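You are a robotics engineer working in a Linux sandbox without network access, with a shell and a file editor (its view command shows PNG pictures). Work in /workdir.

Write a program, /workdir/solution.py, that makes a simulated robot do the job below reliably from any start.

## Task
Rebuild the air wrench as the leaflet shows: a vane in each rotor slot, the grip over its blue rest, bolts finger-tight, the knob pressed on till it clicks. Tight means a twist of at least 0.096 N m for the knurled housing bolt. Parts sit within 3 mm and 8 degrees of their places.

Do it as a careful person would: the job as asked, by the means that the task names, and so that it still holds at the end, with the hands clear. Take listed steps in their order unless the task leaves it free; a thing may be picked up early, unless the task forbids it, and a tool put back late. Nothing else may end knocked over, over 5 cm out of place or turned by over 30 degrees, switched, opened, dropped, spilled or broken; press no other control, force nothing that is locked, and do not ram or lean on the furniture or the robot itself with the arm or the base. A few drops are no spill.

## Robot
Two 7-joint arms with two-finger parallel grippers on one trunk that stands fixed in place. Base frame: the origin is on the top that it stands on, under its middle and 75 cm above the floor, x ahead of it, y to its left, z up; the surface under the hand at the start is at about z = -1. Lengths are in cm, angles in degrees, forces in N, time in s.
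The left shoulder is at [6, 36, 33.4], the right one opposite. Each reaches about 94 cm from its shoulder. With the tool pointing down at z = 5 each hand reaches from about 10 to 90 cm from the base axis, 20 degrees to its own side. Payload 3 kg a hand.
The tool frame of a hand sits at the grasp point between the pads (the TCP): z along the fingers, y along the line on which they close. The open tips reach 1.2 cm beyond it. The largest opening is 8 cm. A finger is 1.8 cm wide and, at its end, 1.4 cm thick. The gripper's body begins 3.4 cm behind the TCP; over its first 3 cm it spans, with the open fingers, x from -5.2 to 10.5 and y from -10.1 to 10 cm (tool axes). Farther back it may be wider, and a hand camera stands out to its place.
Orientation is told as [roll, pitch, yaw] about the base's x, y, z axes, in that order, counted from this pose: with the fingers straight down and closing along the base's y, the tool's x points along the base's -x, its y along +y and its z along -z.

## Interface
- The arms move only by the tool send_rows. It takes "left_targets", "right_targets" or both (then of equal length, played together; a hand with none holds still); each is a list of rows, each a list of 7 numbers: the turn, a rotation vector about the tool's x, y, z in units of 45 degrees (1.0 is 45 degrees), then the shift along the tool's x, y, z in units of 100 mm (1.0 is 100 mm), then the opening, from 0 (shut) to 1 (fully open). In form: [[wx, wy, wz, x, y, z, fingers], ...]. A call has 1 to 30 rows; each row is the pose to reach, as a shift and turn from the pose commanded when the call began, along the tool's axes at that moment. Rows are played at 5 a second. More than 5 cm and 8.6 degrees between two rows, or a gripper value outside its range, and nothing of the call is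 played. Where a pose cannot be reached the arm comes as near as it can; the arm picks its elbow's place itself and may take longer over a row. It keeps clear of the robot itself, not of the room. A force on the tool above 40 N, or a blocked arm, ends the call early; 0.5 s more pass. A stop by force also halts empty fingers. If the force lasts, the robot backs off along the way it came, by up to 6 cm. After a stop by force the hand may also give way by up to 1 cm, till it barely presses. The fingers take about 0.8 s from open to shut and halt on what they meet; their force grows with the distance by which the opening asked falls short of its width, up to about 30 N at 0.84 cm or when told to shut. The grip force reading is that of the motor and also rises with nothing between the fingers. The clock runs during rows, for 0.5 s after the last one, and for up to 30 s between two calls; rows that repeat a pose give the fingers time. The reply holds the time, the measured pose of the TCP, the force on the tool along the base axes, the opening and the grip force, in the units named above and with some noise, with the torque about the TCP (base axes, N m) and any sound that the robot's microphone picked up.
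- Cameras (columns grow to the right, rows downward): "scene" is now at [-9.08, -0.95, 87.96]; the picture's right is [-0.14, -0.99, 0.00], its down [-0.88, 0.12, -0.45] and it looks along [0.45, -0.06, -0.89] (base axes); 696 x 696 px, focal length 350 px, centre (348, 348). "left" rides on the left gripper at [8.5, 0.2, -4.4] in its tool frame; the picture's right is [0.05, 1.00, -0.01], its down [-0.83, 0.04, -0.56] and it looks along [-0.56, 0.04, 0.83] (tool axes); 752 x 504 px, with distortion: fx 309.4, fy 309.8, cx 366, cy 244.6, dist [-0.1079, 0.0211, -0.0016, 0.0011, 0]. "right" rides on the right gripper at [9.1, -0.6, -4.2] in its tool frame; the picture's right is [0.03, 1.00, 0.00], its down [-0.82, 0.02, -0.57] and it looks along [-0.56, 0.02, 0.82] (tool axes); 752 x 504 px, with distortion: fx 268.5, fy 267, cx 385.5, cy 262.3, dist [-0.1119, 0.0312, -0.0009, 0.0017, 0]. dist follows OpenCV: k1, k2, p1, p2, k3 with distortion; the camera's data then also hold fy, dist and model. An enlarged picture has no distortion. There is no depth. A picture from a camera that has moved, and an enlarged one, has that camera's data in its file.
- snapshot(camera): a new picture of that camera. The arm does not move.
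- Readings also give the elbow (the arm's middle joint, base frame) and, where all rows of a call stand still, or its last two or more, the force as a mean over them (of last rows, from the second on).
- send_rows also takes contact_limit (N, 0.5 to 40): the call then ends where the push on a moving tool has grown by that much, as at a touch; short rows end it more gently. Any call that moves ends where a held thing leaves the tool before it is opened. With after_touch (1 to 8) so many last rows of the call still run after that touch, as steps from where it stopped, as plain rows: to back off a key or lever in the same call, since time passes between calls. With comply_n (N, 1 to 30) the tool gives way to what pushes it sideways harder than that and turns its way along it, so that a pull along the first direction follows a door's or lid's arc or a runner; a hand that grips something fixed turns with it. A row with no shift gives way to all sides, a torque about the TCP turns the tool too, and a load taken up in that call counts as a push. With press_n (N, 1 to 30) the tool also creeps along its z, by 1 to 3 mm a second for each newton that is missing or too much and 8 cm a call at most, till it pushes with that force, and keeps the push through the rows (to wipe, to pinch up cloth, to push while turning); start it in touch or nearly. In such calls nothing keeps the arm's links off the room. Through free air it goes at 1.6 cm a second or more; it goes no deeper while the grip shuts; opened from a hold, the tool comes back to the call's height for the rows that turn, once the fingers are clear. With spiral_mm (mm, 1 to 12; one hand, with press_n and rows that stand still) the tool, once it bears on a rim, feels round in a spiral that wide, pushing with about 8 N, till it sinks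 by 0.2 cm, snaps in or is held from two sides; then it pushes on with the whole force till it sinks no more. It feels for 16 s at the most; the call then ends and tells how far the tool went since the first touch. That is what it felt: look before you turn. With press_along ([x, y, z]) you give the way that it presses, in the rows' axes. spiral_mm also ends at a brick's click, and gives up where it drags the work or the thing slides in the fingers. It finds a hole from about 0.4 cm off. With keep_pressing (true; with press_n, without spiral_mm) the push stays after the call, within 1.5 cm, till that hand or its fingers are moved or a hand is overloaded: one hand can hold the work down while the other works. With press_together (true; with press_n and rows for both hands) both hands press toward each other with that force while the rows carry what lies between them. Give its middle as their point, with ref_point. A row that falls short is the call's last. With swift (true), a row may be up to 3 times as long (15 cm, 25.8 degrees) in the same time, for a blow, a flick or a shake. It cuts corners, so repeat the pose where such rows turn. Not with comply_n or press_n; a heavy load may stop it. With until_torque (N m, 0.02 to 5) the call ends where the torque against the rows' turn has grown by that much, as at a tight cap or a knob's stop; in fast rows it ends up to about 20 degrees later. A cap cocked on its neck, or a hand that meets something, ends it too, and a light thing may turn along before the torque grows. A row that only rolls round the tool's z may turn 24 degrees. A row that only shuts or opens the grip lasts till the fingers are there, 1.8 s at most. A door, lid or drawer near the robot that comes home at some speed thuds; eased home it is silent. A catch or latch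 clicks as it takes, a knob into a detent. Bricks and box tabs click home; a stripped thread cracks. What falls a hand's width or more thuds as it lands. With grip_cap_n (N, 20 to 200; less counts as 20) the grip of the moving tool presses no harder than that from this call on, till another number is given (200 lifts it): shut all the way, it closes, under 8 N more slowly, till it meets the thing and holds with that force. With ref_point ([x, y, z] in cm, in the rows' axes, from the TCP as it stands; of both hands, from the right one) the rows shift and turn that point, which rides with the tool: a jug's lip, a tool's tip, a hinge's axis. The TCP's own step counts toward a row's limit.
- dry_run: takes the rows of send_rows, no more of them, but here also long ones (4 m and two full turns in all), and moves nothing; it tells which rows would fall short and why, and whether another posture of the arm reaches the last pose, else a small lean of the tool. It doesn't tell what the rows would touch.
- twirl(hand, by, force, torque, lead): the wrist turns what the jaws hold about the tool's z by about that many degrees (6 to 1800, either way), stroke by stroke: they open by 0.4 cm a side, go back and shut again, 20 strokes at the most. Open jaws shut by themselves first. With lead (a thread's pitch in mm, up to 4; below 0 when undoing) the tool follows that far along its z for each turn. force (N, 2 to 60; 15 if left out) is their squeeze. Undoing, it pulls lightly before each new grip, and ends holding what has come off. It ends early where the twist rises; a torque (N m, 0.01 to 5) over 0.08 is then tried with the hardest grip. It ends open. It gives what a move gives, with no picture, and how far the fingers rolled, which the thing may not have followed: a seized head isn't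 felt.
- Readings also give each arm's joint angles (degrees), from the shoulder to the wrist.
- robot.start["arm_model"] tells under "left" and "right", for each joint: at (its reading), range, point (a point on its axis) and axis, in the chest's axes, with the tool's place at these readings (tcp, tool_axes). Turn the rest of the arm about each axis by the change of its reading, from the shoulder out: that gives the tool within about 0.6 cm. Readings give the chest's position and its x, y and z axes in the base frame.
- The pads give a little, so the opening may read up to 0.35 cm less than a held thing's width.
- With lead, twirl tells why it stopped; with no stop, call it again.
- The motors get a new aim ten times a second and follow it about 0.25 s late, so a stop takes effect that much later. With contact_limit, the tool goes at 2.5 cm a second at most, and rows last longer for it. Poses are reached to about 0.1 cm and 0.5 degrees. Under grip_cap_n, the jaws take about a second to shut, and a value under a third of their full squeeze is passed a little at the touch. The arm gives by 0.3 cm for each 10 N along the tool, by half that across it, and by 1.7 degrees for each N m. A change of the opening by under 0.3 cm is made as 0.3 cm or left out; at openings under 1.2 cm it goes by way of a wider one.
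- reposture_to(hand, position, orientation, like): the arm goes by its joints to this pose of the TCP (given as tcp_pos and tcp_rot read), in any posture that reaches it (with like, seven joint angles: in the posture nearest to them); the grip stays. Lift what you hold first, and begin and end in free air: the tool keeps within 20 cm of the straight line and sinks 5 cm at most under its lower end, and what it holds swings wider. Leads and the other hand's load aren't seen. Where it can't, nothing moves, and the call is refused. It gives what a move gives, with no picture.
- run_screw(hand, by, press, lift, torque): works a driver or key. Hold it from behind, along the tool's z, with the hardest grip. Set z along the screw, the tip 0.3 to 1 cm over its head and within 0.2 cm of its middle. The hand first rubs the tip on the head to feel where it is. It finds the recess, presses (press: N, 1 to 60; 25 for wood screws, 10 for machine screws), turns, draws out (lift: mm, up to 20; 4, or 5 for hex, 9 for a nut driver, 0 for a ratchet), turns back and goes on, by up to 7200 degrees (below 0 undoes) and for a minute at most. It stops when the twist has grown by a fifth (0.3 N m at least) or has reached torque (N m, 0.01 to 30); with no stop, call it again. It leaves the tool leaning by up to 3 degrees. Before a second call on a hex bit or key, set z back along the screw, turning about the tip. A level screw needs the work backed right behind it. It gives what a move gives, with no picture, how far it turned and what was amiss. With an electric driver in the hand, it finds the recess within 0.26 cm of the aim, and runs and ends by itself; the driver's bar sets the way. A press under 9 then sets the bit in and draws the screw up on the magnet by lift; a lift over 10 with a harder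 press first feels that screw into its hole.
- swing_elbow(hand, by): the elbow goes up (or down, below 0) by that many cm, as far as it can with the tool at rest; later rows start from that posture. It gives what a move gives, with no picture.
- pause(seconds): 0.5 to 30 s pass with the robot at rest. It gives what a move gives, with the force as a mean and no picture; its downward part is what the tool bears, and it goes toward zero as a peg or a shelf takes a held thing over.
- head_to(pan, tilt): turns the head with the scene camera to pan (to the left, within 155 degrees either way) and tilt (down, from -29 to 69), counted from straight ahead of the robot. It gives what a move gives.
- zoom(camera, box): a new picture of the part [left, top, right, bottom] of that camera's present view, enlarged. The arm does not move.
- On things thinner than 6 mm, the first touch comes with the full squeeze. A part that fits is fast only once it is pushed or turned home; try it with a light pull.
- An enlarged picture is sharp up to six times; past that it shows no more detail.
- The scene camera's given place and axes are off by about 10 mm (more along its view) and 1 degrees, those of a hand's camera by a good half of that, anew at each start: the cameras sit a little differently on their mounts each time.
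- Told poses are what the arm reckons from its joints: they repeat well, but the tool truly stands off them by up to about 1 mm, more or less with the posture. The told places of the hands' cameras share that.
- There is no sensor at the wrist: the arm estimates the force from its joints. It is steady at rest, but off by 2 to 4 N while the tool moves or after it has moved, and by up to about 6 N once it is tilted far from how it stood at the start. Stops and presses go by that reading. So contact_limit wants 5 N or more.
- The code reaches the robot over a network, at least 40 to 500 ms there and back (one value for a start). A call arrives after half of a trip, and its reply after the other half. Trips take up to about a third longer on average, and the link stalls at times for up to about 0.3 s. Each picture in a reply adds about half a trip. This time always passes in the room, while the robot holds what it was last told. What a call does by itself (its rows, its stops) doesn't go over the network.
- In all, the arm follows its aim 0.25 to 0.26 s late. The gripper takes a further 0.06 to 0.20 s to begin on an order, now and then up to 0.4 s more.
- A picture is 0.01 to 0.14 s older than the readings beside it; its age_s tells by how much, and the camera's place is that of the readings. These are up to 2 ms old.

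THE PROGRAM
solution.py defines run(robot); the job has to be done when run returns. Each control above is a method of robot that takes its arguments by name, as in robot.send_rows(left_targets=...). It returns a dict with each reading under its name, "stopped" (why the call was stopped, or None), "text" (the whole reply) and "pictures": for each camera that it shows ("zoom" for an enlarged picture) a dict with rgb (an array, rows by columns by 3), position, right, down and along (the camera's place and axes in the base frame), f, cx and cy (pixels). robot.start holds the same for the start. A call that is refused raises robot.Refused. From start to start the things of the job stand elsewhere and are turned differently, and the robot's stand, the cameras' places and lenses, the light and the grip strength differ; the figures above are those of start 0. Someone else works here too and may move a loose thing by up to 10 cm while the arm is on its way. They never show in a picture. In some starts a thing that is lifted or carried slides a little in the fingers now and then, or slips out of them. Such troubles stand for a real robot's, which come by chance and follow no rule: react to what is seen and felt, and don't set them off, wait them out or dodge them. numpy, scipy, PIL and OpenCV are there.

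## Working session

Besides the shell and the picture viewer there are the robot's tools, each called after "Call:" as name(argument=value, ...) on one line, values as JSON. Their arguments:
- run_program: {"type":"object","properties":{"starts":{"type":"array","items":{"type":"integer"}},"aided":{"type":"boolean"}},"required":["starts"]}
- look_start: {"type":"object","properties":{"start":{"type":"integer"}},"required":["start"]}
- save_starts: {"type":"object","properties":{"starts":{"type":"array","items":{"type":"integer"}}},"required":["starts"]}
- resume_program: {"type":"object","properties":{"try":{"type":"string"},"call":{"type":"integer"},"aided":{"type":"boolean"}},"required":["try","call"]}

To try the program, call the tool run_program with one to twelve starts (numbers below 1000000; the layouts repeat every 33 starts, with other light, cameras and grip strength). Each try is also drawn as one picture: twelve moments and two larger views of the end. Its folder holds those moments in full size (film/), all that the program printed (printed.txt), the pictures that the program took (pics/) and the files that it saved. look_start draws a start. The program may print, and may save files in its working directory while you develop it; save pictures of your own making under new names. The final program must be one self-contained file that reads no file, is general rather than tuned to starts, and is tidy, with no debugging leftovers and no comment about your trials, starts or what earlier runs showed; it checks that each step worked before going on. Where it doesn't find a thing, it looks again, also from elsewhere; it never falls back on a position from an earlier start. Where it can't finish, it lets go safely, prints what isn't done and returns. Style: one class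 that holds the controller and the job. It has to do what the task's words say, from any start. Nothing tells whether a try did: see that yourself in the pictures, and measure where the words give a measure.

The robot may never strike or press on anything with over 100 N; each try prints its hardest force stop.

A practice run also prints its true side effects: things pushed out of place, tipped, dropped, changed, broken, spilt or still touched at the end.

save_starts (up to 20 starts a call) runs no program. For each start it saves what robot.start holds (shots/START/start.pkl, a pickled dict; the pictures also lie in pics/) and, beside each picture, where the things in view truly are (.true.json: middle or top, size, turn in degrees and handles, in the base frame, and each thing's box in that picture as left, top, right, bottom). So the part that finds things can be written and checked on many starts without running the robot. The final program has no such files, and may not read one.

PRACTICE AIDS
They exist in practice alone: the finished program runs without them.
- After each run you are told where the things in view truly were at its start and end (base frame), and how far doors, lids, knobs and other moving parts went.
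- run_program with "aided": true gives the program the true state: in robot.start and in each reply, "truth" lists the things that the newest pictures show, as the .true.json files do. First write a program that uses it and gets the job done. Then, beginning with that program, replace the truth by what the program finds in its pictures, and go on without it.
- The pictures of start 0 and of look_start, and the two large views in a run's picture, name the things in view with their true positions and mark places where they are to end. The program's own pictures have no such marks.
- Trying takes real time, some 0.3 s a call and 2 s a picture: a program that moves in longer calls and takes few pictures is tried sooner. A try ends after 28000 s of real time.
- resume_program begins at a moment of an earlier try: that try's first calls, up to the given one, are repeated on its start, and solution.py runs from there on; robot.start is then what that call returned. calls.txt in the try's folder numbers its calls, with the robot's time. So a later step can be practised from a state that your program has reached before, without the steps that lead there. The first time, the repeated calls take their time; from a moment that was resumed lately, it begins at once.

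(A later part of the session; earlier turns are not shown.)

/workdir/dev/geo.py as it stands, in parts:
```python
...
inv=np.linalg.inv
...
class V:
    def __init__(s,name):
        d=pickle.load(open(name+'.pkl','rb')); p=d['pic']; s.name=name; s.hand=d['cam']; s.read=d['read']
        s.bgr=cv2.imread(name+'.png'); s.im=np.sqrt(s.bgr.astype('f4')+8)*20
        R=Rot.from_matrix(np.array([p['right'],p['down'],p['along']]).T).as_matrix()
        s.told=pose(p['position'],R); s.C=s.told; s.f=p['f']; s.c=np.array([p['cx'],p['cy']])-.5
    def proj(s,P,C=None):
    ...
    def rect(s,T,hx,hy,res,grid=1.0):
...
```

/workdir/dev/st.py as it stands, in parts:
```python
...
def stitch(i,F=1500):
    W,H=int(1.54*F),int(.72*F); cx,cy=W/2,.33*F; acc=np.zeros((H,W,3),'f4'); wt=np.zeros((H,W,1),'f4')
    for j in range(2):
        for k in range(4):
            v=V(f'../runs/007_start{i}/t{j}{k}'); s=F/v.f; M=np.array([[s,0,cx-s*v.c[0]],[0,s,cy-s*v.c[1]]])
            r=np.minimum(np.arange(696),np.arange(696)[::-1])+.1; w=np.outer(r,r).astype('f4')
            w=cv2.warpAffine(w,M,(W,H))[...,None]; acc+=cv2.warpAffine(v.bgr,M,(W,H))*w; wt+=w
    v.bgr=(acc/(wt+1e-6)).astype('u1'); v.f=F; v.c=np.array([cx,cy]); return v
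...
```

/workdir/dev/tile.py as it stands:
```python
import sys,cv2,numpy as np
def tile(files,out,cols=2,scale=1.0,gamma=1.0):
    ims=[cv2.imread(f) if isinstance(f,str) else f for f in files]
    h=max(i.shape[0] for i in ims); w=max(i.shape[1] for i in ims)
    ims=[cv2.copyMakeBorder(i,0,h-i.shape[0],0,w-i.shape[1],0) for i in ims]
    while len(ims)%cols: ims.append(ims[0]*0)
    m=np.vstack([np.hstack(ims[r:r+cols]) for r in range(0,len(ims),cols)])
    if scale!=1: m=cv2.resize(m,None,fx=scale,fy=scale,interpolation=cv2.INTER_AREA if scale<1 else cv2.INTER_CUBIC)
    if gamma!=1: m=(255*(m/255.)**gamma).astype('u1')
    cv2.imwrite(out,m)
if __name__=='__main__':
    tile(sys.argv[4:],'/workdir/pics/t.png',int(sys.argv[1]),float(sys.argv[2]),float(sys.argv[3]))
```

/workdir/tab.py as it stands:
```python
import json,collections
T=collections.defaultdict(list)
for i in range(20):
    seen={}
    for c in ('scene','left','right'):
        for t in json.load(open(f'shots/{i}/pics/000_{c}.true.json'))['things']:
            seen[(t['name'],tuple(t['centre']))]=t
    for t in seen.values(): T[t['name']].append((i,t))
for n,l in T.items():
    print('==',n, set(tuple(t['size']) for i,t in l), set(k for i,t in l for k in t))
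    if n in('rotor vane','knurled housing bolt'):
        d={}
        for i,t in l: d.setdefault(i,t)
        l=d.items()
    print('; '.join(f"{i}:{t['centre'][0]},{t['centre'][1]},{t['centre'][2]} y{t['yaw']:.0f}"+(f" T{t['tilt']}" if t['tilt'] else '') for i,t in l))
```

View /workdir/pics/t.png

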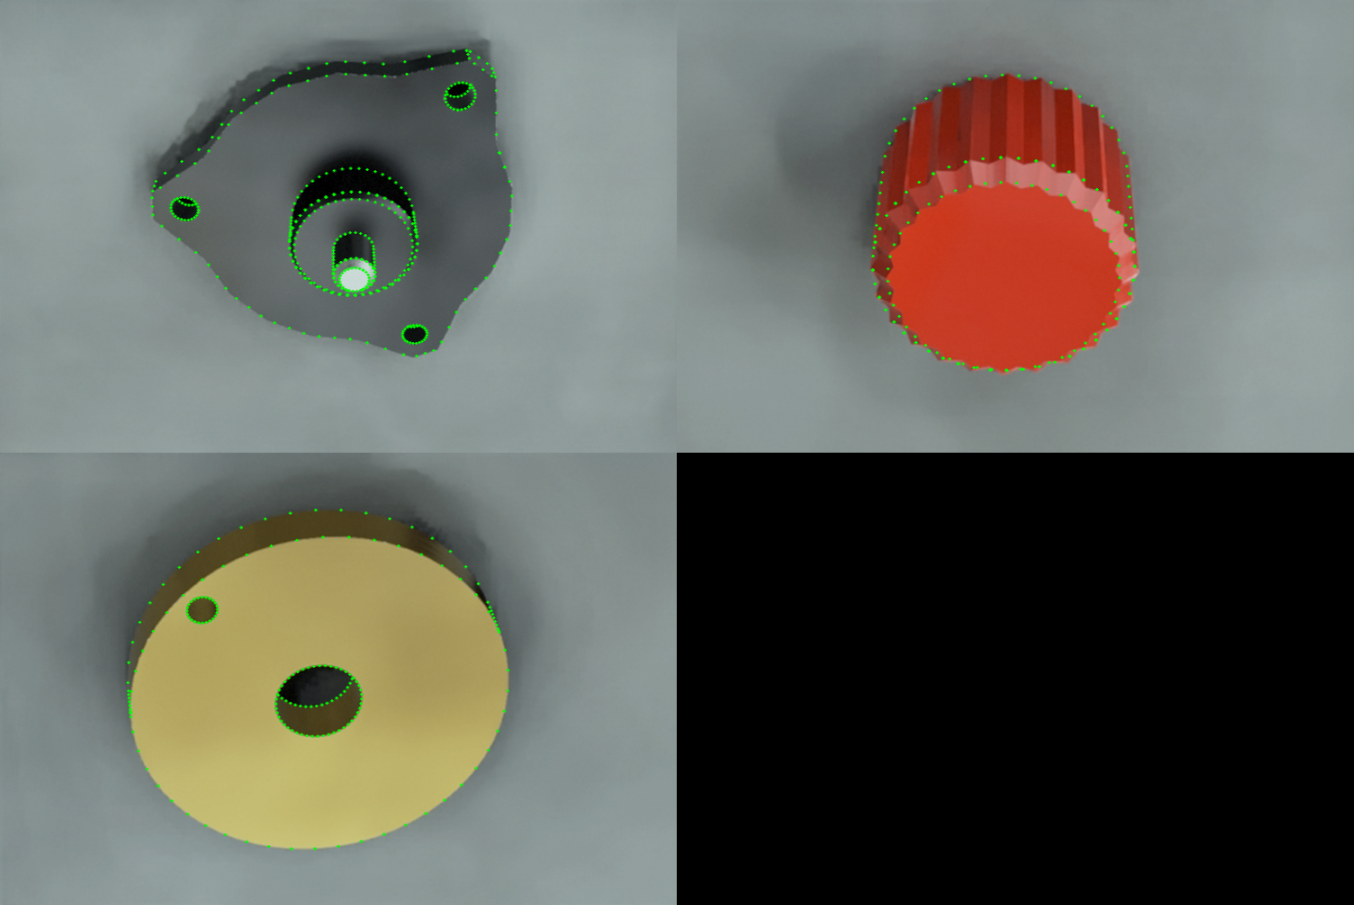

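```bash
cd /workdir
cat dev/st.py; grep -n "def run" -A28 runs/007_start0/solution.py; cd dev; python3 -c "
from st import *
import cv2
m=stitch(7); print(m.shape); cv2.imwrite('../pics/t.png',cv2.resize(m,None,fx=.7,fy=.7,interpolation=cv2.INTER_AREA))"
```

```text
from geo import *
from tile import tile
def stitch(i,F=1500):
    W,H=int(1.54*F),int(.72*F); cx,cy=W/2,.33*F; acc=np.zeros((H,W,3),'f4'); wt=np.zeros((H,W,1),'f4')
    for j in range(2):
        for k in range(4):
            v=V(f'../runs/007_start{i}/t{j}{k}'); s=F/v.f; M=np.array([[s,0,cx-s*v.c[0]],[0,s,cy-s*v.c[1]]])
            r=np.minimum(np.arange(696),np.arange(696)[::-1])+.1; w=np.outer(r,r).astype('f4')
            w=cv2.warpAffine(w,M,(W,H))[...,None]; acc+=cv2.warpAffine(v.bgr,M,(W,H))*w; wt+=w
    v.bgr=(acc/(wt+1e-6)).astype('u1'); v.f=F; v.c=np.array([cx,cy]); return v
if __name__=='__main__':
    tile([stitch(2).bgr[:,300:2100],stitch(7).bgr[:,300:2100]],'../pics/t.png',1,.8,.8)
73:def run(robot):
74-    import io,contextlib
75-    d=Dev(robot)
76-    with contextlib.redirect_stdout(io.StringIO()) as o:
77-        for h,s in(('left',1),('right',-1)):
78-            A=d.tcp(h); A[2,3]=38
79-            d.move(h,A,tool([42,s*55,38],s*25),tool([18,s*74,38],s*70),quiet=True)
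80-        r=robot.head_to(pan=0,tilt=64); print(list(r['pictures']))
81-        f=d.cam['scene'][0]['f']
82-        for j,v in enumerate((-.13,.19)):
83-            for i,u in enumerate((-.57,-.19,.19,.57)):
84-                n=int(f*.44); a=int(348+f*u-n/2); b=int(348+f*v-n/2)
85-                d.box('scene',[a,b,a+n,b+n],f't{j}{i}')
86-        if abs(f-350)<.01:
87-            h='right'; rng=np.random.default_rng(0)
88-            for k in range(6):
89-                T=tool([40+rng.normal()*3,-20+rng.normal()*5,20],rng.uniform(0,120),rng.uniform(-10,10))
90-                d.move(h,up(T,1),up(T,.25),T,quiet=True); print('a',err(d,h,T))
91-                T=up(T,-.2); d.move(h,T,quiet=True); print('b',err(d,h,T))
92-                T=up(T,-.2); d.move(h,T,quiet=True,hold=1); print('c',err(d,h,T))
93-    open('log.txt','w').write(o.getvalue())Traceback (most recent call last):
  File "<string>", line 4, in <module>
    m=stitch(7); print(m.shape); cv2.imwrite('../pics/t.png',cv2.resize(m,None,fx=.7,fy=.7,interpolation=cv2.INTER_AREA))
                       ^^^^^^^
AttributeError: 'V' object has no attribute 'shape'
```

View /workdir/pics/t.png

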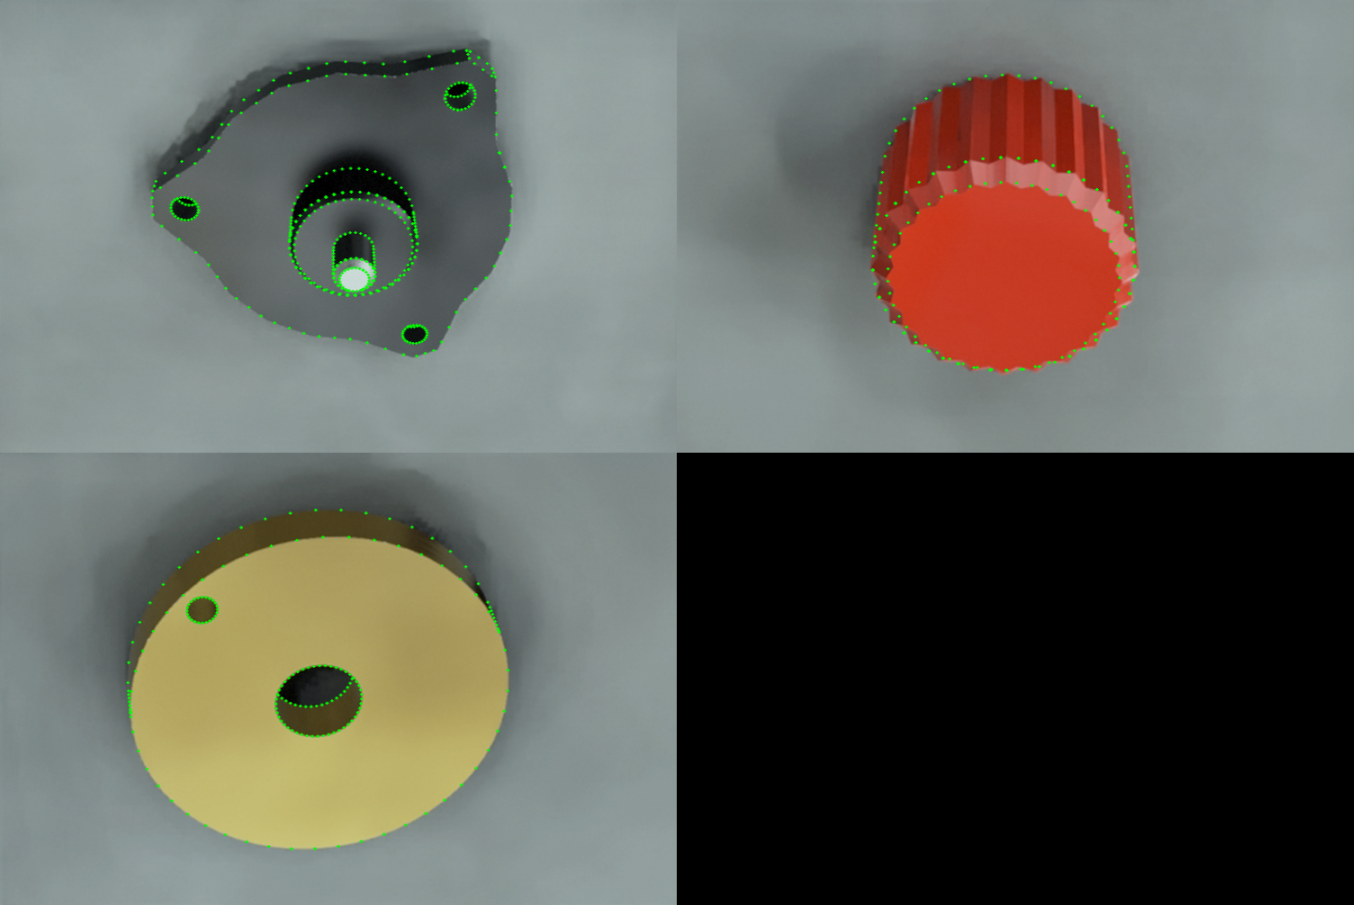

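```bash
cd /workdir/dev; rm -f ../pics/t.png; python3 -c "
from st import *
m=stitch(7).bgr; print(m.shape); cv2.imwrite('../pics/t.png',cv2.resize(m,None,fx=.75,fy=.75,interpolation=cv2.INTER_AREA))"; cd ..; python3 tab.py | cut -c1-230 | head -30
```

```text
(1080, 2310, 3)
== motor bearing {(2.8, 2.8, 0.8)} {'box', 'centre', 'size', 'foot_top_z', 'yaw', 'tilt', 'name'}
0:46.7,-7.4,-0.6 y27; 0:12.1,3.9,-0.6 y-154; 1:30.3,-10.4,-0.3 y-54; 1:14.5,-2.1,-0.3 y107; 2:40.2,21.3,-0.3 y28; 2:31.9,6.3,-0.3 y-123; 3:29.0,23.2,-0.4 y-46; 3:10.2,15.5,-0.4 y-30; 4:19.6,14.8,0.0 y13; 4:45.7,9.3,0.0 y80; 5:13.5
== brass front plate {(5.6, 5.6, 0.8)} {'box', 'centre', 'size', 'foot_top_z', 'yaw', 'tilt', 'name'}
0:11.9,19.6,-0.6 y41; 1:41.6,20.3,-0.3 y170; 2:45.7,-4.0,-0.3 y62; 3:28.6,36.6,-0.4 y57; 4:33.3,29.9,0.0 y168; 5:30.4,-10.1,-0.5 y8; 6:31.3,7.8,-0.1 y162; 7:36.5,18.1,-0.2 y70; 8:17.8,25.9,-0.1 y-122; 9:43.3,-0.8,0.4 y132; 10:42.7
== slotted rotor {(3.9, 4.0, 8.1), (4.0, 4.0, 8.1)} {'box', 'centre', 'size', 'foot_top_z', 'yaw', 'tilt', 'name'}
0:16.6,-8.5,3.1 y-165; 1:7.1,-15.0,3.3 y-62; 3:27.6,-1.1,3.3 y-30; 4:47.7,-23.1,3.6 y26; 5:43.2,16.7,3.2 y178; 6:52.4,-27.7,3.6 y-136; 7:29.8,-13.5,1.4 y6 T90; 8:29.0,-7.4,1.5 y74 T90; 9:20.7,-31.2,4.0 y125; 10:30.2,-17.4,3.6 y94;
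== dark motor cylinder {(5.6, 5.6, 4.4)} {'box', 'centre', 'size', 'foot_top_z', 'yaw', 'tilt', 'name'}
0:33.9,19.8,1.2 y50; 1:30.5,41.0,1.5 y57; 2:47.7,14.7,1.5 y158; 3:41.3,24.5,1.4 y147; 4:19.0,27.3,1.8 y43; 5:32.3,32.5,1.3 y-61; 6:47.8,-11.4,1.7 y141; 7:32.4,8.1,1.6 y-28; 8:40.7,12.0,1.7 y81; 9:35.8,16.0,2.2 y59; 10:29.1,16.0,1.
== silver rear plate {(5.6, 5.6, 1.6)} {'box', 'centre', 'size', 'foot_top_z', 'yaw', 'tilt', 'name'}
0:44.1,-22.0,-0.2 y-133; 1:45.8,26.2,0.1 y-166; 2:32.1,29.1,0.1 y-164; 3:46.2,-14.3,0.0 y74; 4:44.6,-3.5,0.4 y34; 5:45.7,-8.9,-0.1 y35; 6:30.6,24.1,0.3 y-65; 7:26.3,16.4,0.2 y22; 8:11.2,9.2,0.3 y98; 9:23.5,7.4,0.8 y115; 10:32.1,9.
== teal wrench housing {(20.8, 7.6, 6.6), (20.7, 7.6, 6.6)} {'box', 'centre', 'size', 'foot_top_z', 'yaw', 'tilt', 'name'}
0:46.3,-42.9,1.8 y119 T10; 1:35.7,-25.5,2.6 y-93; 2:36.0,-35.9,2.6 y-101; 3:31.7,-24.3,2.0 y93 T10; 4:37.7,-35.3,2.9 y-55; 5:31.6,-31.9,1.9 y-70 T10; 6:37.3,-29.4,2.8 y-76; 7:39.9,-41.3,2.2 y-100 T10; 8:30.4,-24.1,2.7 y-87 T1; 9:4
== black back cover {(7.6, 7.6, 2.6)} {'box', 'centre', 'size', 'foot_top_z', 'yaw', 'tilt', 'name'}
0:29.1,29.2,0.3 y-3; 1:19.4,-42.7,0.6 y41; 2:46.8,-36.3,0.6 y158; 3:44.7,8.9,0.5 y72; 4:47.2,-12.6,0.9 y175; 5:28.9,48.0,0.4 y-30; 6:52.3,-41.0,0.8 y97; 7:55.8,-30.4,0.7 y68; 8:37.9,-5.7,0.8 y-140; 9:49.3,-22.2,1.3 y-29; 10:55.6,-
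== knurled housing bolt {(1.4, 1.4, 9.7), (1.4, 1.4, 9.8)} {'centre', 'size', 'foot_top_z', 'yaw', 'tilt', 'name'}
0:25.1,-32.1,3.9 y-91 T2; 1:24.2,-26.4,4.2 y-97 T2; 2:28.2,-38.7,4.2 y-86 T2; 3:22.2,-17.4,4.1 y-93 T2; 4:25.0,-34.5,4.5 y-87 T2; 5:22.1,-23.4,4.0 y-88 T2; 6:27.5,-33.8,4.4 y-83 T2; 7:29.6,-33.4,4.3 y-84 T2; 8:20.0,-22.0,4.4 y-86 
== red power knob {(2.4, 2.4, 1.6)} {'box', 'centre', 'size', 'foot_top_z', 'yaw', 'tilt', 'name'}
0:46.8,14.2,-0.2 y126; 1:44.2,-6.4,0.1 y-109; 2:13.5,12.9,0.1 y110; 3:42.1,53.9,0.0 y-165; 4:39.8,13.1,0.4 y165; 5:42.2,6.3,-0.1 y107; 6:41.9,1.9,0.3 y146; 7:28.5,-3.1,0.2 y-135; 8:27.3,34.0,0.3 y-106; 9:39.9,21.8,0.8 y160; 10:24.
== leaflet {(42.2, 19.4, 26.7), (44.0, 20.2, 27.8), (39.4, 18.1, 24.9), (41.0, 18.8, 25.9), (40.1, 18.4, 25.3), (40.8, 18.7, 25.8), (40.9, 18.7, 25.8), (42.4, 19.4, 26.8), (41.6, 19.1, 26.3), (42.4, 19.5, 26.8), (39.1, 17.9, 24.7)
0:64.3,-6.3,11.9 y-84; 1:62.2,-0.4,13.6 y-100; 2:64.0,-5.4,13.5 y-86; 3:61.9,16.2,12.1 y-88; 4:60.8,6.5,12.5 y-85; 5:60.8,14.0,12.5 y-87; 6:62.7,-0.2,12.1 y-77; 7:66.7,-0.2,13.0 y-86; 8:57.0,11.7,13.4 y-86; 9:65.2,-13.7,13.8 y-86;
== rotor vane {(1.0, 0.3, 4.3)} {'centre', 'size', 'foot_top_z', 'yaw', 'tilt', 'name'}
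7:26.4,-11.7,2.2 y6
```

View /workdir/pics/t.png

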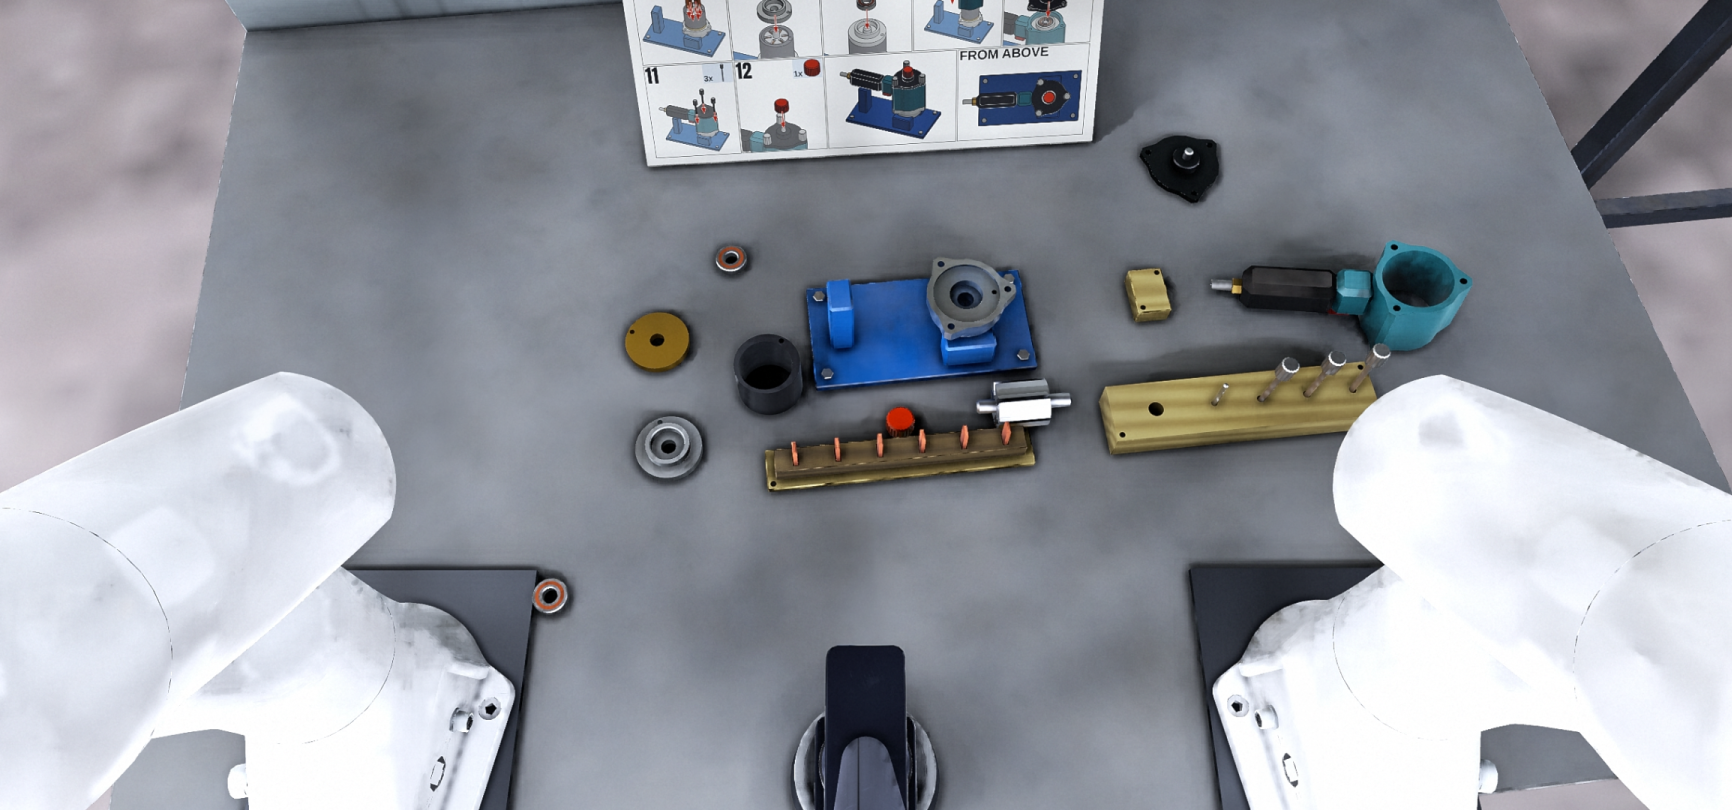

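```bash
mkdir -p /workdir/src; cd /workdir/src; cat > a_geometry.py <<'E'
"""Rebuilds the air wrench in the order of its leaflet.

Every part is known by its shape. The shapes are found in the pictures by their edges, picked up
with a grip that suits both the bench and the seat, measured again in the hand by two cameras,
lowered by touch and looked at once more. Lengths are in cm, angles in degrees.
"""
import re
from types import SimpleNamespace as Record

import cv2
import numpy as np
from numpy.linalg import inv, norm
from scipy.ndimage import gaussian_filter1d
from scipy.spatial.transform import Rotation


# ---------------------------------------------------------------- poses

def pose(x=0.0, y=0.0, z=0.0, yaw=0.0, pitch=0.0, roll=0.0):
    T = np.eye(4)
    T[:3, :3] = Rotation.from_euler('xyz', [roll, pitch, yaw], degrees=True).as_matrix()
    T[:3, 3] = x, y, z
    return T


def twist(shift, turn):
    T = pose(*shift)
    T[:3, :3] = Rotation.from_rotvec(np.radians(turn)).as_matrix()
    return T


def turn_of(T):
    return np.degrees(Rotation.from_matrix(T[..., :3, :3]).as_rotvec())


def yaw_of(T):
    return np.degrees(np.arctan2(T[..., 1, 0] - T[..., 0, 1], T[..., 0, 0] + T[..., 1, 1]))


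def lean_of(T):
    return np.degrees(np.arccos(np.clip(T[..., 2, 2], -1, 1)))


def wrap(angle, period=360):
    return (angle + period / 2) % period - period / 2


def raised(T, height):
    T = T.copy()
    T[..., 2, 3] += height
    return T


def between(A, B, share):
    step = inv(A) @ B
    return A @ twist(share * step[:3, 3], share * turn_of(step))


def apply(T, points):
    points = np.asarray(points, float)
    if T.ndim == 2:
        return points @ T[:3, :3].T + T[:3, 3]
    return points @ T[:, :3, :3].transpose(0, 2, 1) + T[:, None, :3, 3]


def unit(v):
    return v / (norm(v, axis=-1, keepdims=True) + 1e-12)


def polar(radius, angle):
    return radius * np.cos(np.radians(angle)), radius * np.sin(np.radians(angle))


# ---------------------------------------------------------------- shapes
# A shape tells which points lie in it and lists its edges as rows of point, direction and
# radius. A row with a radius lies on an axis and stands for the outline of the drum around it.

def circle(radius, z, at=(0, 0)):
    x, y = polar(1, np.linspace(0, 360, int(20 + 18 * radius), endpoint=False))
    return np.c_[at[0] + radius * x, at[1] + radius * y, z + 0 * x, -y, x, 0 * x, 0 * x]


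def line(a, b, radius=0.0):
    a, b = np.array(a, float), np.array(b, float)
    count = int(2 + norm(b - a) / 0.35)
    points = a + (np.arange(count)[:, None] + 0.5) / count * (b - a)
    return np.c_[points, np.tile([*unit(b - a), radius], (count, 1))]


def lathe(*profile, at=(0, 0)):
    """A turned shape, from (radius, z) pairs that run upward."""
    radii, heights = np.array(profile, float).T
    edges = [circle(r, z, at) for r, z in profile]
    for (r, low), (r_next, high) in zip(profile, profile[1:]):
        if r == r_next:
            edges += [line((*at, low), (*at, high), side * r) for side in (-1, 1)]

    def has(P):
        return (P[:, 0] - at[0]) ** 2 + (P[:, 1] - at[1]) ** 2 < np.interp(P[:, 2], heights, radii, 0, 0) ** 2
    return Record(has=has, edges=np.vstack(edges))


def prism(outline, low, high, frame=np.eye(4)):
    outline = np.array(outline, float)
    corner, grain = outline.min(0) - 0.1, np.ptp(outline, axis=0).max() / 1500
    stencil = np.zeros(((outline.max(0) + 0.1 - corner) / grain).astype(int)[::-1], np.uint8)
    cv2.fillPoly(stencil, [((outline - corner) / grain).astype(np.int32)], 1)
    edges = np.vstack([line(*ends) for a, b in zip(outline, np.roll(outline, -1, 0))
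                       for ends in (((*a, low), (*b, low)), ((*a, high), (*b, high)), ((*a, low), (*a, high)))])
    edges[:, :6] = np.c_[apply(frame, edges[:, :3]), edges[:, 3:6] @ frame[:3, :3].T]

    def has(P):
        P = apply(inv(frame), P)
        u, v = np.clip((P[:, :2] - corner) / grain, 0, np.array(stencil.shape[::-1]) - 1).astype(int).T
        return (stencil[v, u] > 0) & (P[:, 2] >= low) & (P[:, 2] <= high)
    return Record(has=has, edges=edges)


def box(x0, x1, y0, y1, z0, z1):
    return prism([(x0, y0), (x1, y0), (x1, y1), (x0, y1)], z0, z1)


def solid(add=(), cut=(), paint=(), rough=()):
    """Joins shapes. Painted lines count as edges; rough shapes take up room but give no edges."""
    corners = np.vstack([s.edges[:, :3] for s in (*add, *rough)])
    low, high = corners.min(0) - 0.2, corners.max(0) + 0.2

    def has(points):
        inside = ((points > low) & (points < high)).all(-1)
        P = points[inside]
        filled = np.any([s.has(P) for s in (*add, *rough)], 0)
        for s in cut:
            filled &= ~s.has(P)
        inside[inside] = filled
        return inside

    edges = np.vstack([np.zeros((0, 7))] + [s.edges for s in (*add, *cut)])
    a = unit(np.cross(edges[:, 3:6], (0.31, 0.17, 0.93)))
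    b = np.cross(edges[:, 3:6], a)
    x, y = polar(0.02, np.arange(0, 360, 10)[:, None, None])
    filled = has(edges[:, :3] + x * a + y * b).mean(0)
    sharp = (filled > 0.1) & (filled < 0.92) & (abs(filled - 0.5) > 0.07)
    grid = np.stack(np.meshgrid(*(np.arange(p, q, 0.17) for p, q in zip(low, high))), -1)
    full = has(grid)
    skin = full & ~np.all([np.roll(full, s, axis) for s in (-1, 1) for axis in range(3)], 0)
    return Record(has=has, edges=np.vstack([edges[sharp | (edges[:, 6] != 0)], *paint]),
                  skin=np.vstack([grid[skin], edges[sharp, :3]]))


def seen_edges(shape, T, eye, hiders=(), every=1):
    """The edge points of a shape at T that can be seen from the eye, with their directions."""
    edges = shape.edges[::every]
    own_eye = apply(inv(T), eye)
    out = unit(np.cross(edges[:, 3:6], own_eye - edges[:, :3])) * np.sign(edges[:, 6:])
    P = edges[:, :3] + abs(edges[:, 6:]) * out
    seen = (edges[:, 6] == 0) | (shape.has(P - 0.02 * out) & ~shape.has(P + 0.02 * out))
    steps = np.r_[0.04, 0.08, np.arange(0.13, 2, 0.1), np.arange(2, 13, 0.25)][:, None, None]
    seen &= ~shape.has(P + steps * unit(own_eye - P)).any(0)
    P, directions = apply(T, P[seen]), edges[seen, 3:6] @ T[:3, :3].T
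    for other in hiders:
        Q, other_eye = apply(inv(other.pose), P), apply(inv(other.pose), eye)
        seen = ~other.kind.shape.has(Q + steps[4:] * unit(other_eye - Q)).any(0)
        P, directions = P[seen], directions[seen]
    return P, directions
E
cat > c_vision.py <<'E'


# ---------------------------------------------------------------- pictures
# A view stands at told.pose @ mount.pose: where the robot says, mended by the calibration.

def make_view(rgb, f, centre, told, mount, grey):
    return Record(rgb=rgb, tone=20 * np.sqrt(rgb.astype(np.float32) + 8), f=f, centre=np.array(centre),
                  told=Record(pose=told), mount=mount, grey=grey)


def camera_pose(picture):
    T = pose(*picture['position'])
    T[:3, :3] = Rotation.from_matrix(np.array([picture[k] for k in ('right', 'down', 'along')]).T).as_matrix()
    return T


def eye_of(view):
    return view.told.pose @ view.mount.pose


def project(view, points):
    q = apply(inv(eye_of(view)), points)
    return view.f * q[..., :2] / np.maximum(q[..., 2:], 0.1) + view.centre


def on_plane(view, pixels, z):
    C = eye_of(view)
    rays = np.c_[(pixels - view.centre) / view.f, np.ones(len(pixels))] @ C[:3, :3].T
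    return C[:3, 3] + rays * (z - C[2, 3]) / rays[:, 2:]


def sample(image, pixels, how=cv2.INTER_LINEAR):
    return cv2.remap(image, pixels.astype(np.float32), None, how)


def stitch(tiles, f=1500):
    spans = np.array([(np.array([[0, 0], t.rgb.shape[1::-1]]) - t.centre) / t.f for t in tiles]) * f
    centre = -spans.min((0, 1))
    size = tuple(int(n) - 2 for n in spans.max((0, 1)) + centre)
    total = weight = 0
    for t in tiles:
        warp = np.c_[np.eye(2) * f / t.f, centre - t.centre * f / t.f]
        fade = np.outer(*(np.bartlett(n + 2)[1:-1] for n in t.rgb.shape[:2])).astype(np.float32)
        total = total + cv2.warpAffine(t.rgb * fade[..., None], warp, size)
        weight = weight + cv2.warpAffine(fade, warp, size)
    rgb = (total / (weight[..., None] + 1e-12)).round().astype(np.uint8)
    return make_view(rgb, f, centre, tiles[0].told.pose, tiles[0].mount, tiles[0].grey)


def is_colour(rgb, grey, name):
    """Which pixels have the named colour, judged against the grey of the bench."""
    hue, saturation, value = cv2.split(cv2.cvtColor(((rgb + 6.0) / (grey + 6)).astype(np.float32), cv2.COLOR_RGB2HSV))
    if name == 'dark':
        return (value < 0.72) & (saturation < 0.4)
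    if name == 'steel':
        return saturation < 0.3
    middle, spread = dict(red=(8, 20), yellow=(43, 21), teal=(186, 20), blue=(214, 20))[name]
    return (abs(wrap(hue - middle)) < spread) & (saturation > 0.3)


def colour_share(view, kind, T):
    shares = [is_colour(sample(view.rgb, project(view, apply(T, points))[None]), view.grey, name).mean()
              for name, points in kind.colours.items()]
    return float(np.mean(shares))


def edge_profiles(view, P, directions, reach):
    """Looks across each model edge and rates the picture's edges that lie within reach of it."""
    C = eye_of(view)
    uv = project(view, P)
    inside = ((uv > 4) & (uv < np.array(view.rgb.shape[1::-1]) - 5)).all(1)
    if inside.sum() < 3:
        return None
    P, uv = P[inside], uv[inside]
    scale = view.f / ((P - C[:3, 3]) @ C[:3, 2])
    along = (project(view, P + 0.01 * directions[inside]) - uv) / 0.01
    length = np.minimum(norm(along, axis=1) / scale, 1)
    along = unit(along)
    across = along[:, ::-1] * (-1, 1)
    span = max(reach * scale.mean(), 2.0)
    step = max(0.25, span / 60)
    offsets = np.arange(-span - 3, span + 3, step)
    pixels = uv[:, None] + across[:, None] * offsets[:, None]
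    strips = np.array([sample(view.tone, pixels + k * along[:, None], cv2.INTER_CUBIC) for k in range(-2, 3)])
    slope = norm(gaussian_filter1d(strips.mean(0), 0.9 / step, axis=1, order=1, mode='nearest'), axis=2) / step
    askew = norm(gaussian_filter1d(strips[3:].sum(0) - strips[:2].sum(0), 0.9 / step, axis=1), axis=2) / 6
    rating = slope ** 2 / (slope ** 2 + 12 * askew ** 2 + 9)
    rating[:, 1:-1] *= (slope[:, 1:-1] > slope[:, :-2]) & (slope[:, 1:-1] >= slope[:, 2:])
    rating[:, [0, -1]] = 0
    best = np.argsort(-rating, axis=1)[:, :8]
    pull = np.c_[across, -(across * (uv - view.centre)).sum(1) / view.f] * scale[:, None] @ C[:3, :3].T
    return Record(points=P, pull=pull, offsets=offsets[best], rating=np.take_along_axis(rating, best, 1),
                  length=length, span=np.full(len(P), span))


def loose(owner, shift, turn, about=None):
    """Lets fit() move a pose by about this much, along and about the axes of a given frame."""
    spread = np.r_[np.broadcast_to(shift, 3), np.broadcast_to(turn, 3)] + 1e-5
    return Record(owner=owner, spread=spread, frame=np.eye(4) if about is None else inv(owner.pose) @ about)


def fit(views, parts, freedoms, reach, hiders=()):
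    """Moves the freed poses until the parts' edges lie on the pictures' edges.

    Leaves with each part its support: the share of its edges that the pictures bear out.
    """
    stiffness = np.concatenate([f.spread for f in freedoms]) ** -2.0
    moved = np.zeros(len(stiffness))
    for span in [*np.geomspace(reach, 0.03, max(2, int(np.log2(reach / 0.03)) + 1)), 0.03]:
        strips, rows, owners = [], [], []
        for part in parts:
            part.support = 0.0
        for view in views:
            C = eye_of(view)
            for index, part in enumerate(parts):
                P, directions = seen_edges(part.kind.shape, part.pose, C[:3, 3], [h for h in hiders if h is not part])
                bare = P[:, 2] > part.buried
                strip = edge_profiles(view, P[bare], directions[bare], max(span, part.kind.roughness))
                if strip is None:
                    continue
                J = np.zeros((len(strip.points), len(stiffness)))
                for k, f in enumerate(freedoms):
                    if any(f.owner is o for o in (part, view.told, view.mount)):
                        W = (C if f.owner is view.mount else f.owner.pose) @ f.frame
                        lever = np.radians(np.cross(strip.points - W[:3, 3], strip.pull))
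                        sign = 1 if f.owner is part else -1
                        J[:, 6 * k:6 * k + 6] = sign * np.c_[strip.pull @ W[:3, :3], lever @ W[:3, :3]]
                strips.append(strip)
                rows.append(J)
                owners.append(np.full(len(J), index))
        if not strips:
            return
        J, owners = np.vstack(rows), np.concatenate(owners)
        offsets, rating, length, spans = (np.concatenate([getattr(s, k) for s in strips])
                                          for k in ('offsets', 'rating', 'length', 'span'))
        step = np.zeros(len(stiffness))
        for narrowing in np.geomspace(0.7, 0.17, 20):
            width = np.maximum(spans * narrowing, 0.6)
            miss = offsets - (J @ step)[:, None]
            odds = rating * np.exp(-0.5 * (miss / width[:, None]) ** 2)
            total = odds.sum(1)
            weight = length * total / (total + 0.3) / (1 + width ** 2)
            miss = (odds * miss).sum(1) / (total + 1e-9)
            step += np.linalg.solve(J.T @ (J * weight[:, None]) + np.diag(stiffness),
                                    J.T @ (weight * miss) - stiffness * (moved + step))
        moved += step
        for f, s in zip(freedoms, step.reshape(-1, 6)):
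            f.owner.pose = f.owner.pose @ f.frame @ twist(s[:3], s[3:]) @ inv(f.frame)
        for index, part in enumerate(parts):
            own = length * (owners == index)
            part.support = float(own @ odds.max(1) / (own.sum() + 3))


def find_turn(views, part, hiders=()):
    """Turns a round part about its axis to where its holes or slots show."""
    P, directions = seen_edges(part.kind.shape, np.eye(4), np.array([0, 0, 60.0]))
    telling = abs((unit(P * (1, 1, 0)) * directions).sum(1)) > 0.3
    telling &= P[:, 2] > P[telling, 2].max() - 0.05
    turns = np.array([part.pose @ pose(yaw=a) for a in np.arange(0, part.kind.period, 0.5)])
    P, Q = apply(turns, P[telling]), apply(turns, P[telling] + 0.01 * directions[telling])
    score = 0
    for view in views:
        uv = project(view, P)
        across = unit(project(view, Q) - uv)[..., ::-1] * (-1, 1)
        across *= max(1.0, 0.04 * view.f / norm(eye_of(view)[:3, 3] - part.pose[:3, 3]))
        tone = cv2.GaussianBlur(view.tone, (0, 0), 1)
        contrast = norm(sample(tone, uv + across) - sample(tone, uv - across), axis=2)
        score = score + (contrast / (contrast + 15)).mean(1)
    part.pose = turns[np.argmax(score)]


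def vote(view, kind, poses, mask, cell, buried):
    """Lets the edges within the mask vote for where on the bench each of the poses may stand."""
    C = eye_of(view)
    zoom = min(1.0, 1.3 * (C[2, 3] - poses[0][2, 3]) / view.f / cell)
    tone = cv2.GaussianBlur(cv2.resize(view.tone, None, fx=zoom, fy=zoom, interpolation=cv2.INTER_AREA), (0, 0), 0.7)
    gx, gy = (cv2.Scharr(tone, cv2.CV_32F, *order).astype(np.int16) for order in ((1, 0), (0, 1)))
    mask = cv2.resize(mask.astype(np.uint8), tone.shape[1::-1], interpolation=cv2.INTER_NEAREST)
    v, u = np.nonzero(cv2.Canny(gx, gy, 90, 170, L2gradient=True) * mask)
    if len(u) < 10:
        return []
    channel = np.hypot(gx[v, u], gy[v, u]).argmax(1)
    across = unit(np.c_[gx[v, u, channel], gy[v, u, channel]].astype(float))
    xy = ((np.c_[u, v] + 0.5) / zoom - 0.5 - view.centre) / view.f
    planes = (unit(np.c_[across, -(across * xy).sum(1)]) @ C[:3, :3].T).astype(np.float32)
    rays = np.c_[xy, np.ones(len(xy))] @ C[:3, :3].T
    slopes = rays[:, :2] / np.minimum(rays[:, 2:], -0.2)
    ground = C[:2, 3] + slopes * (poses[0][2, 3] - C[2, 3])
    corner = ground.min(0) - 12
    size = ((ground.max(0) + 12 - corner) / cell).astype(int)
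    eye = C[:3, 3] - (*np.median(ground, 0), 0)
    found = []
    for T in poses:
        P, directions = seen_edges(kind.shape, T, eye, every=1 + len(kind.shape.edges) // 300)
        bare = P[:, 2] > buried
        P, directions = P[bare], directions[bare]
        slant = norm(np.cross(directions, unit(eye - P)), axis=1)
        i, j = np.nonzero(abs(planes @ (directions / slant[:, None]).T.astype(np.float32)) < 0.16)
        cells = ((C[:2, 3] + slopes[i] * (P[j, 2:] - C[2, 3]) - P[j, :2] - corner) / cell).astype(int)
        tally = np.bincount(np.ravel_multi_index(cells.T, size, mode='clip'), slant[j], size.prod())
        tally = cv2.GaussianBlur(tally.reshape(size).astype(np.float32), (5, 5), 0.8) / slant.sum()
        for _ in range(3 + 24 // len(poses)):
            _, score, _, (b, a) = cv2.minMaxLoc(tally)
            found.append((score, pose(*(corner + cell * np.array([a + 0.5, b + 0.5]))) @ T))
            cv2.circle(tally, (b, a), int(0.8 / cell), 0, -1)
    return sorted(found, key=lambda f: -f[0])
E
cd /workdir/dev; rm -f ../pics/t.png; python3 -c "
from st import *
ims=[]
for i in (0,3,5,8):
    v=stitch(i); ims.append(v.rect(pose([32,-8,1],Rot.from_euler('z',-90,degrees=True).as_matrix()),36,19,.09,0))
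tile(ims,'../pics/t.png',2)"
```

```text
(no output)
```

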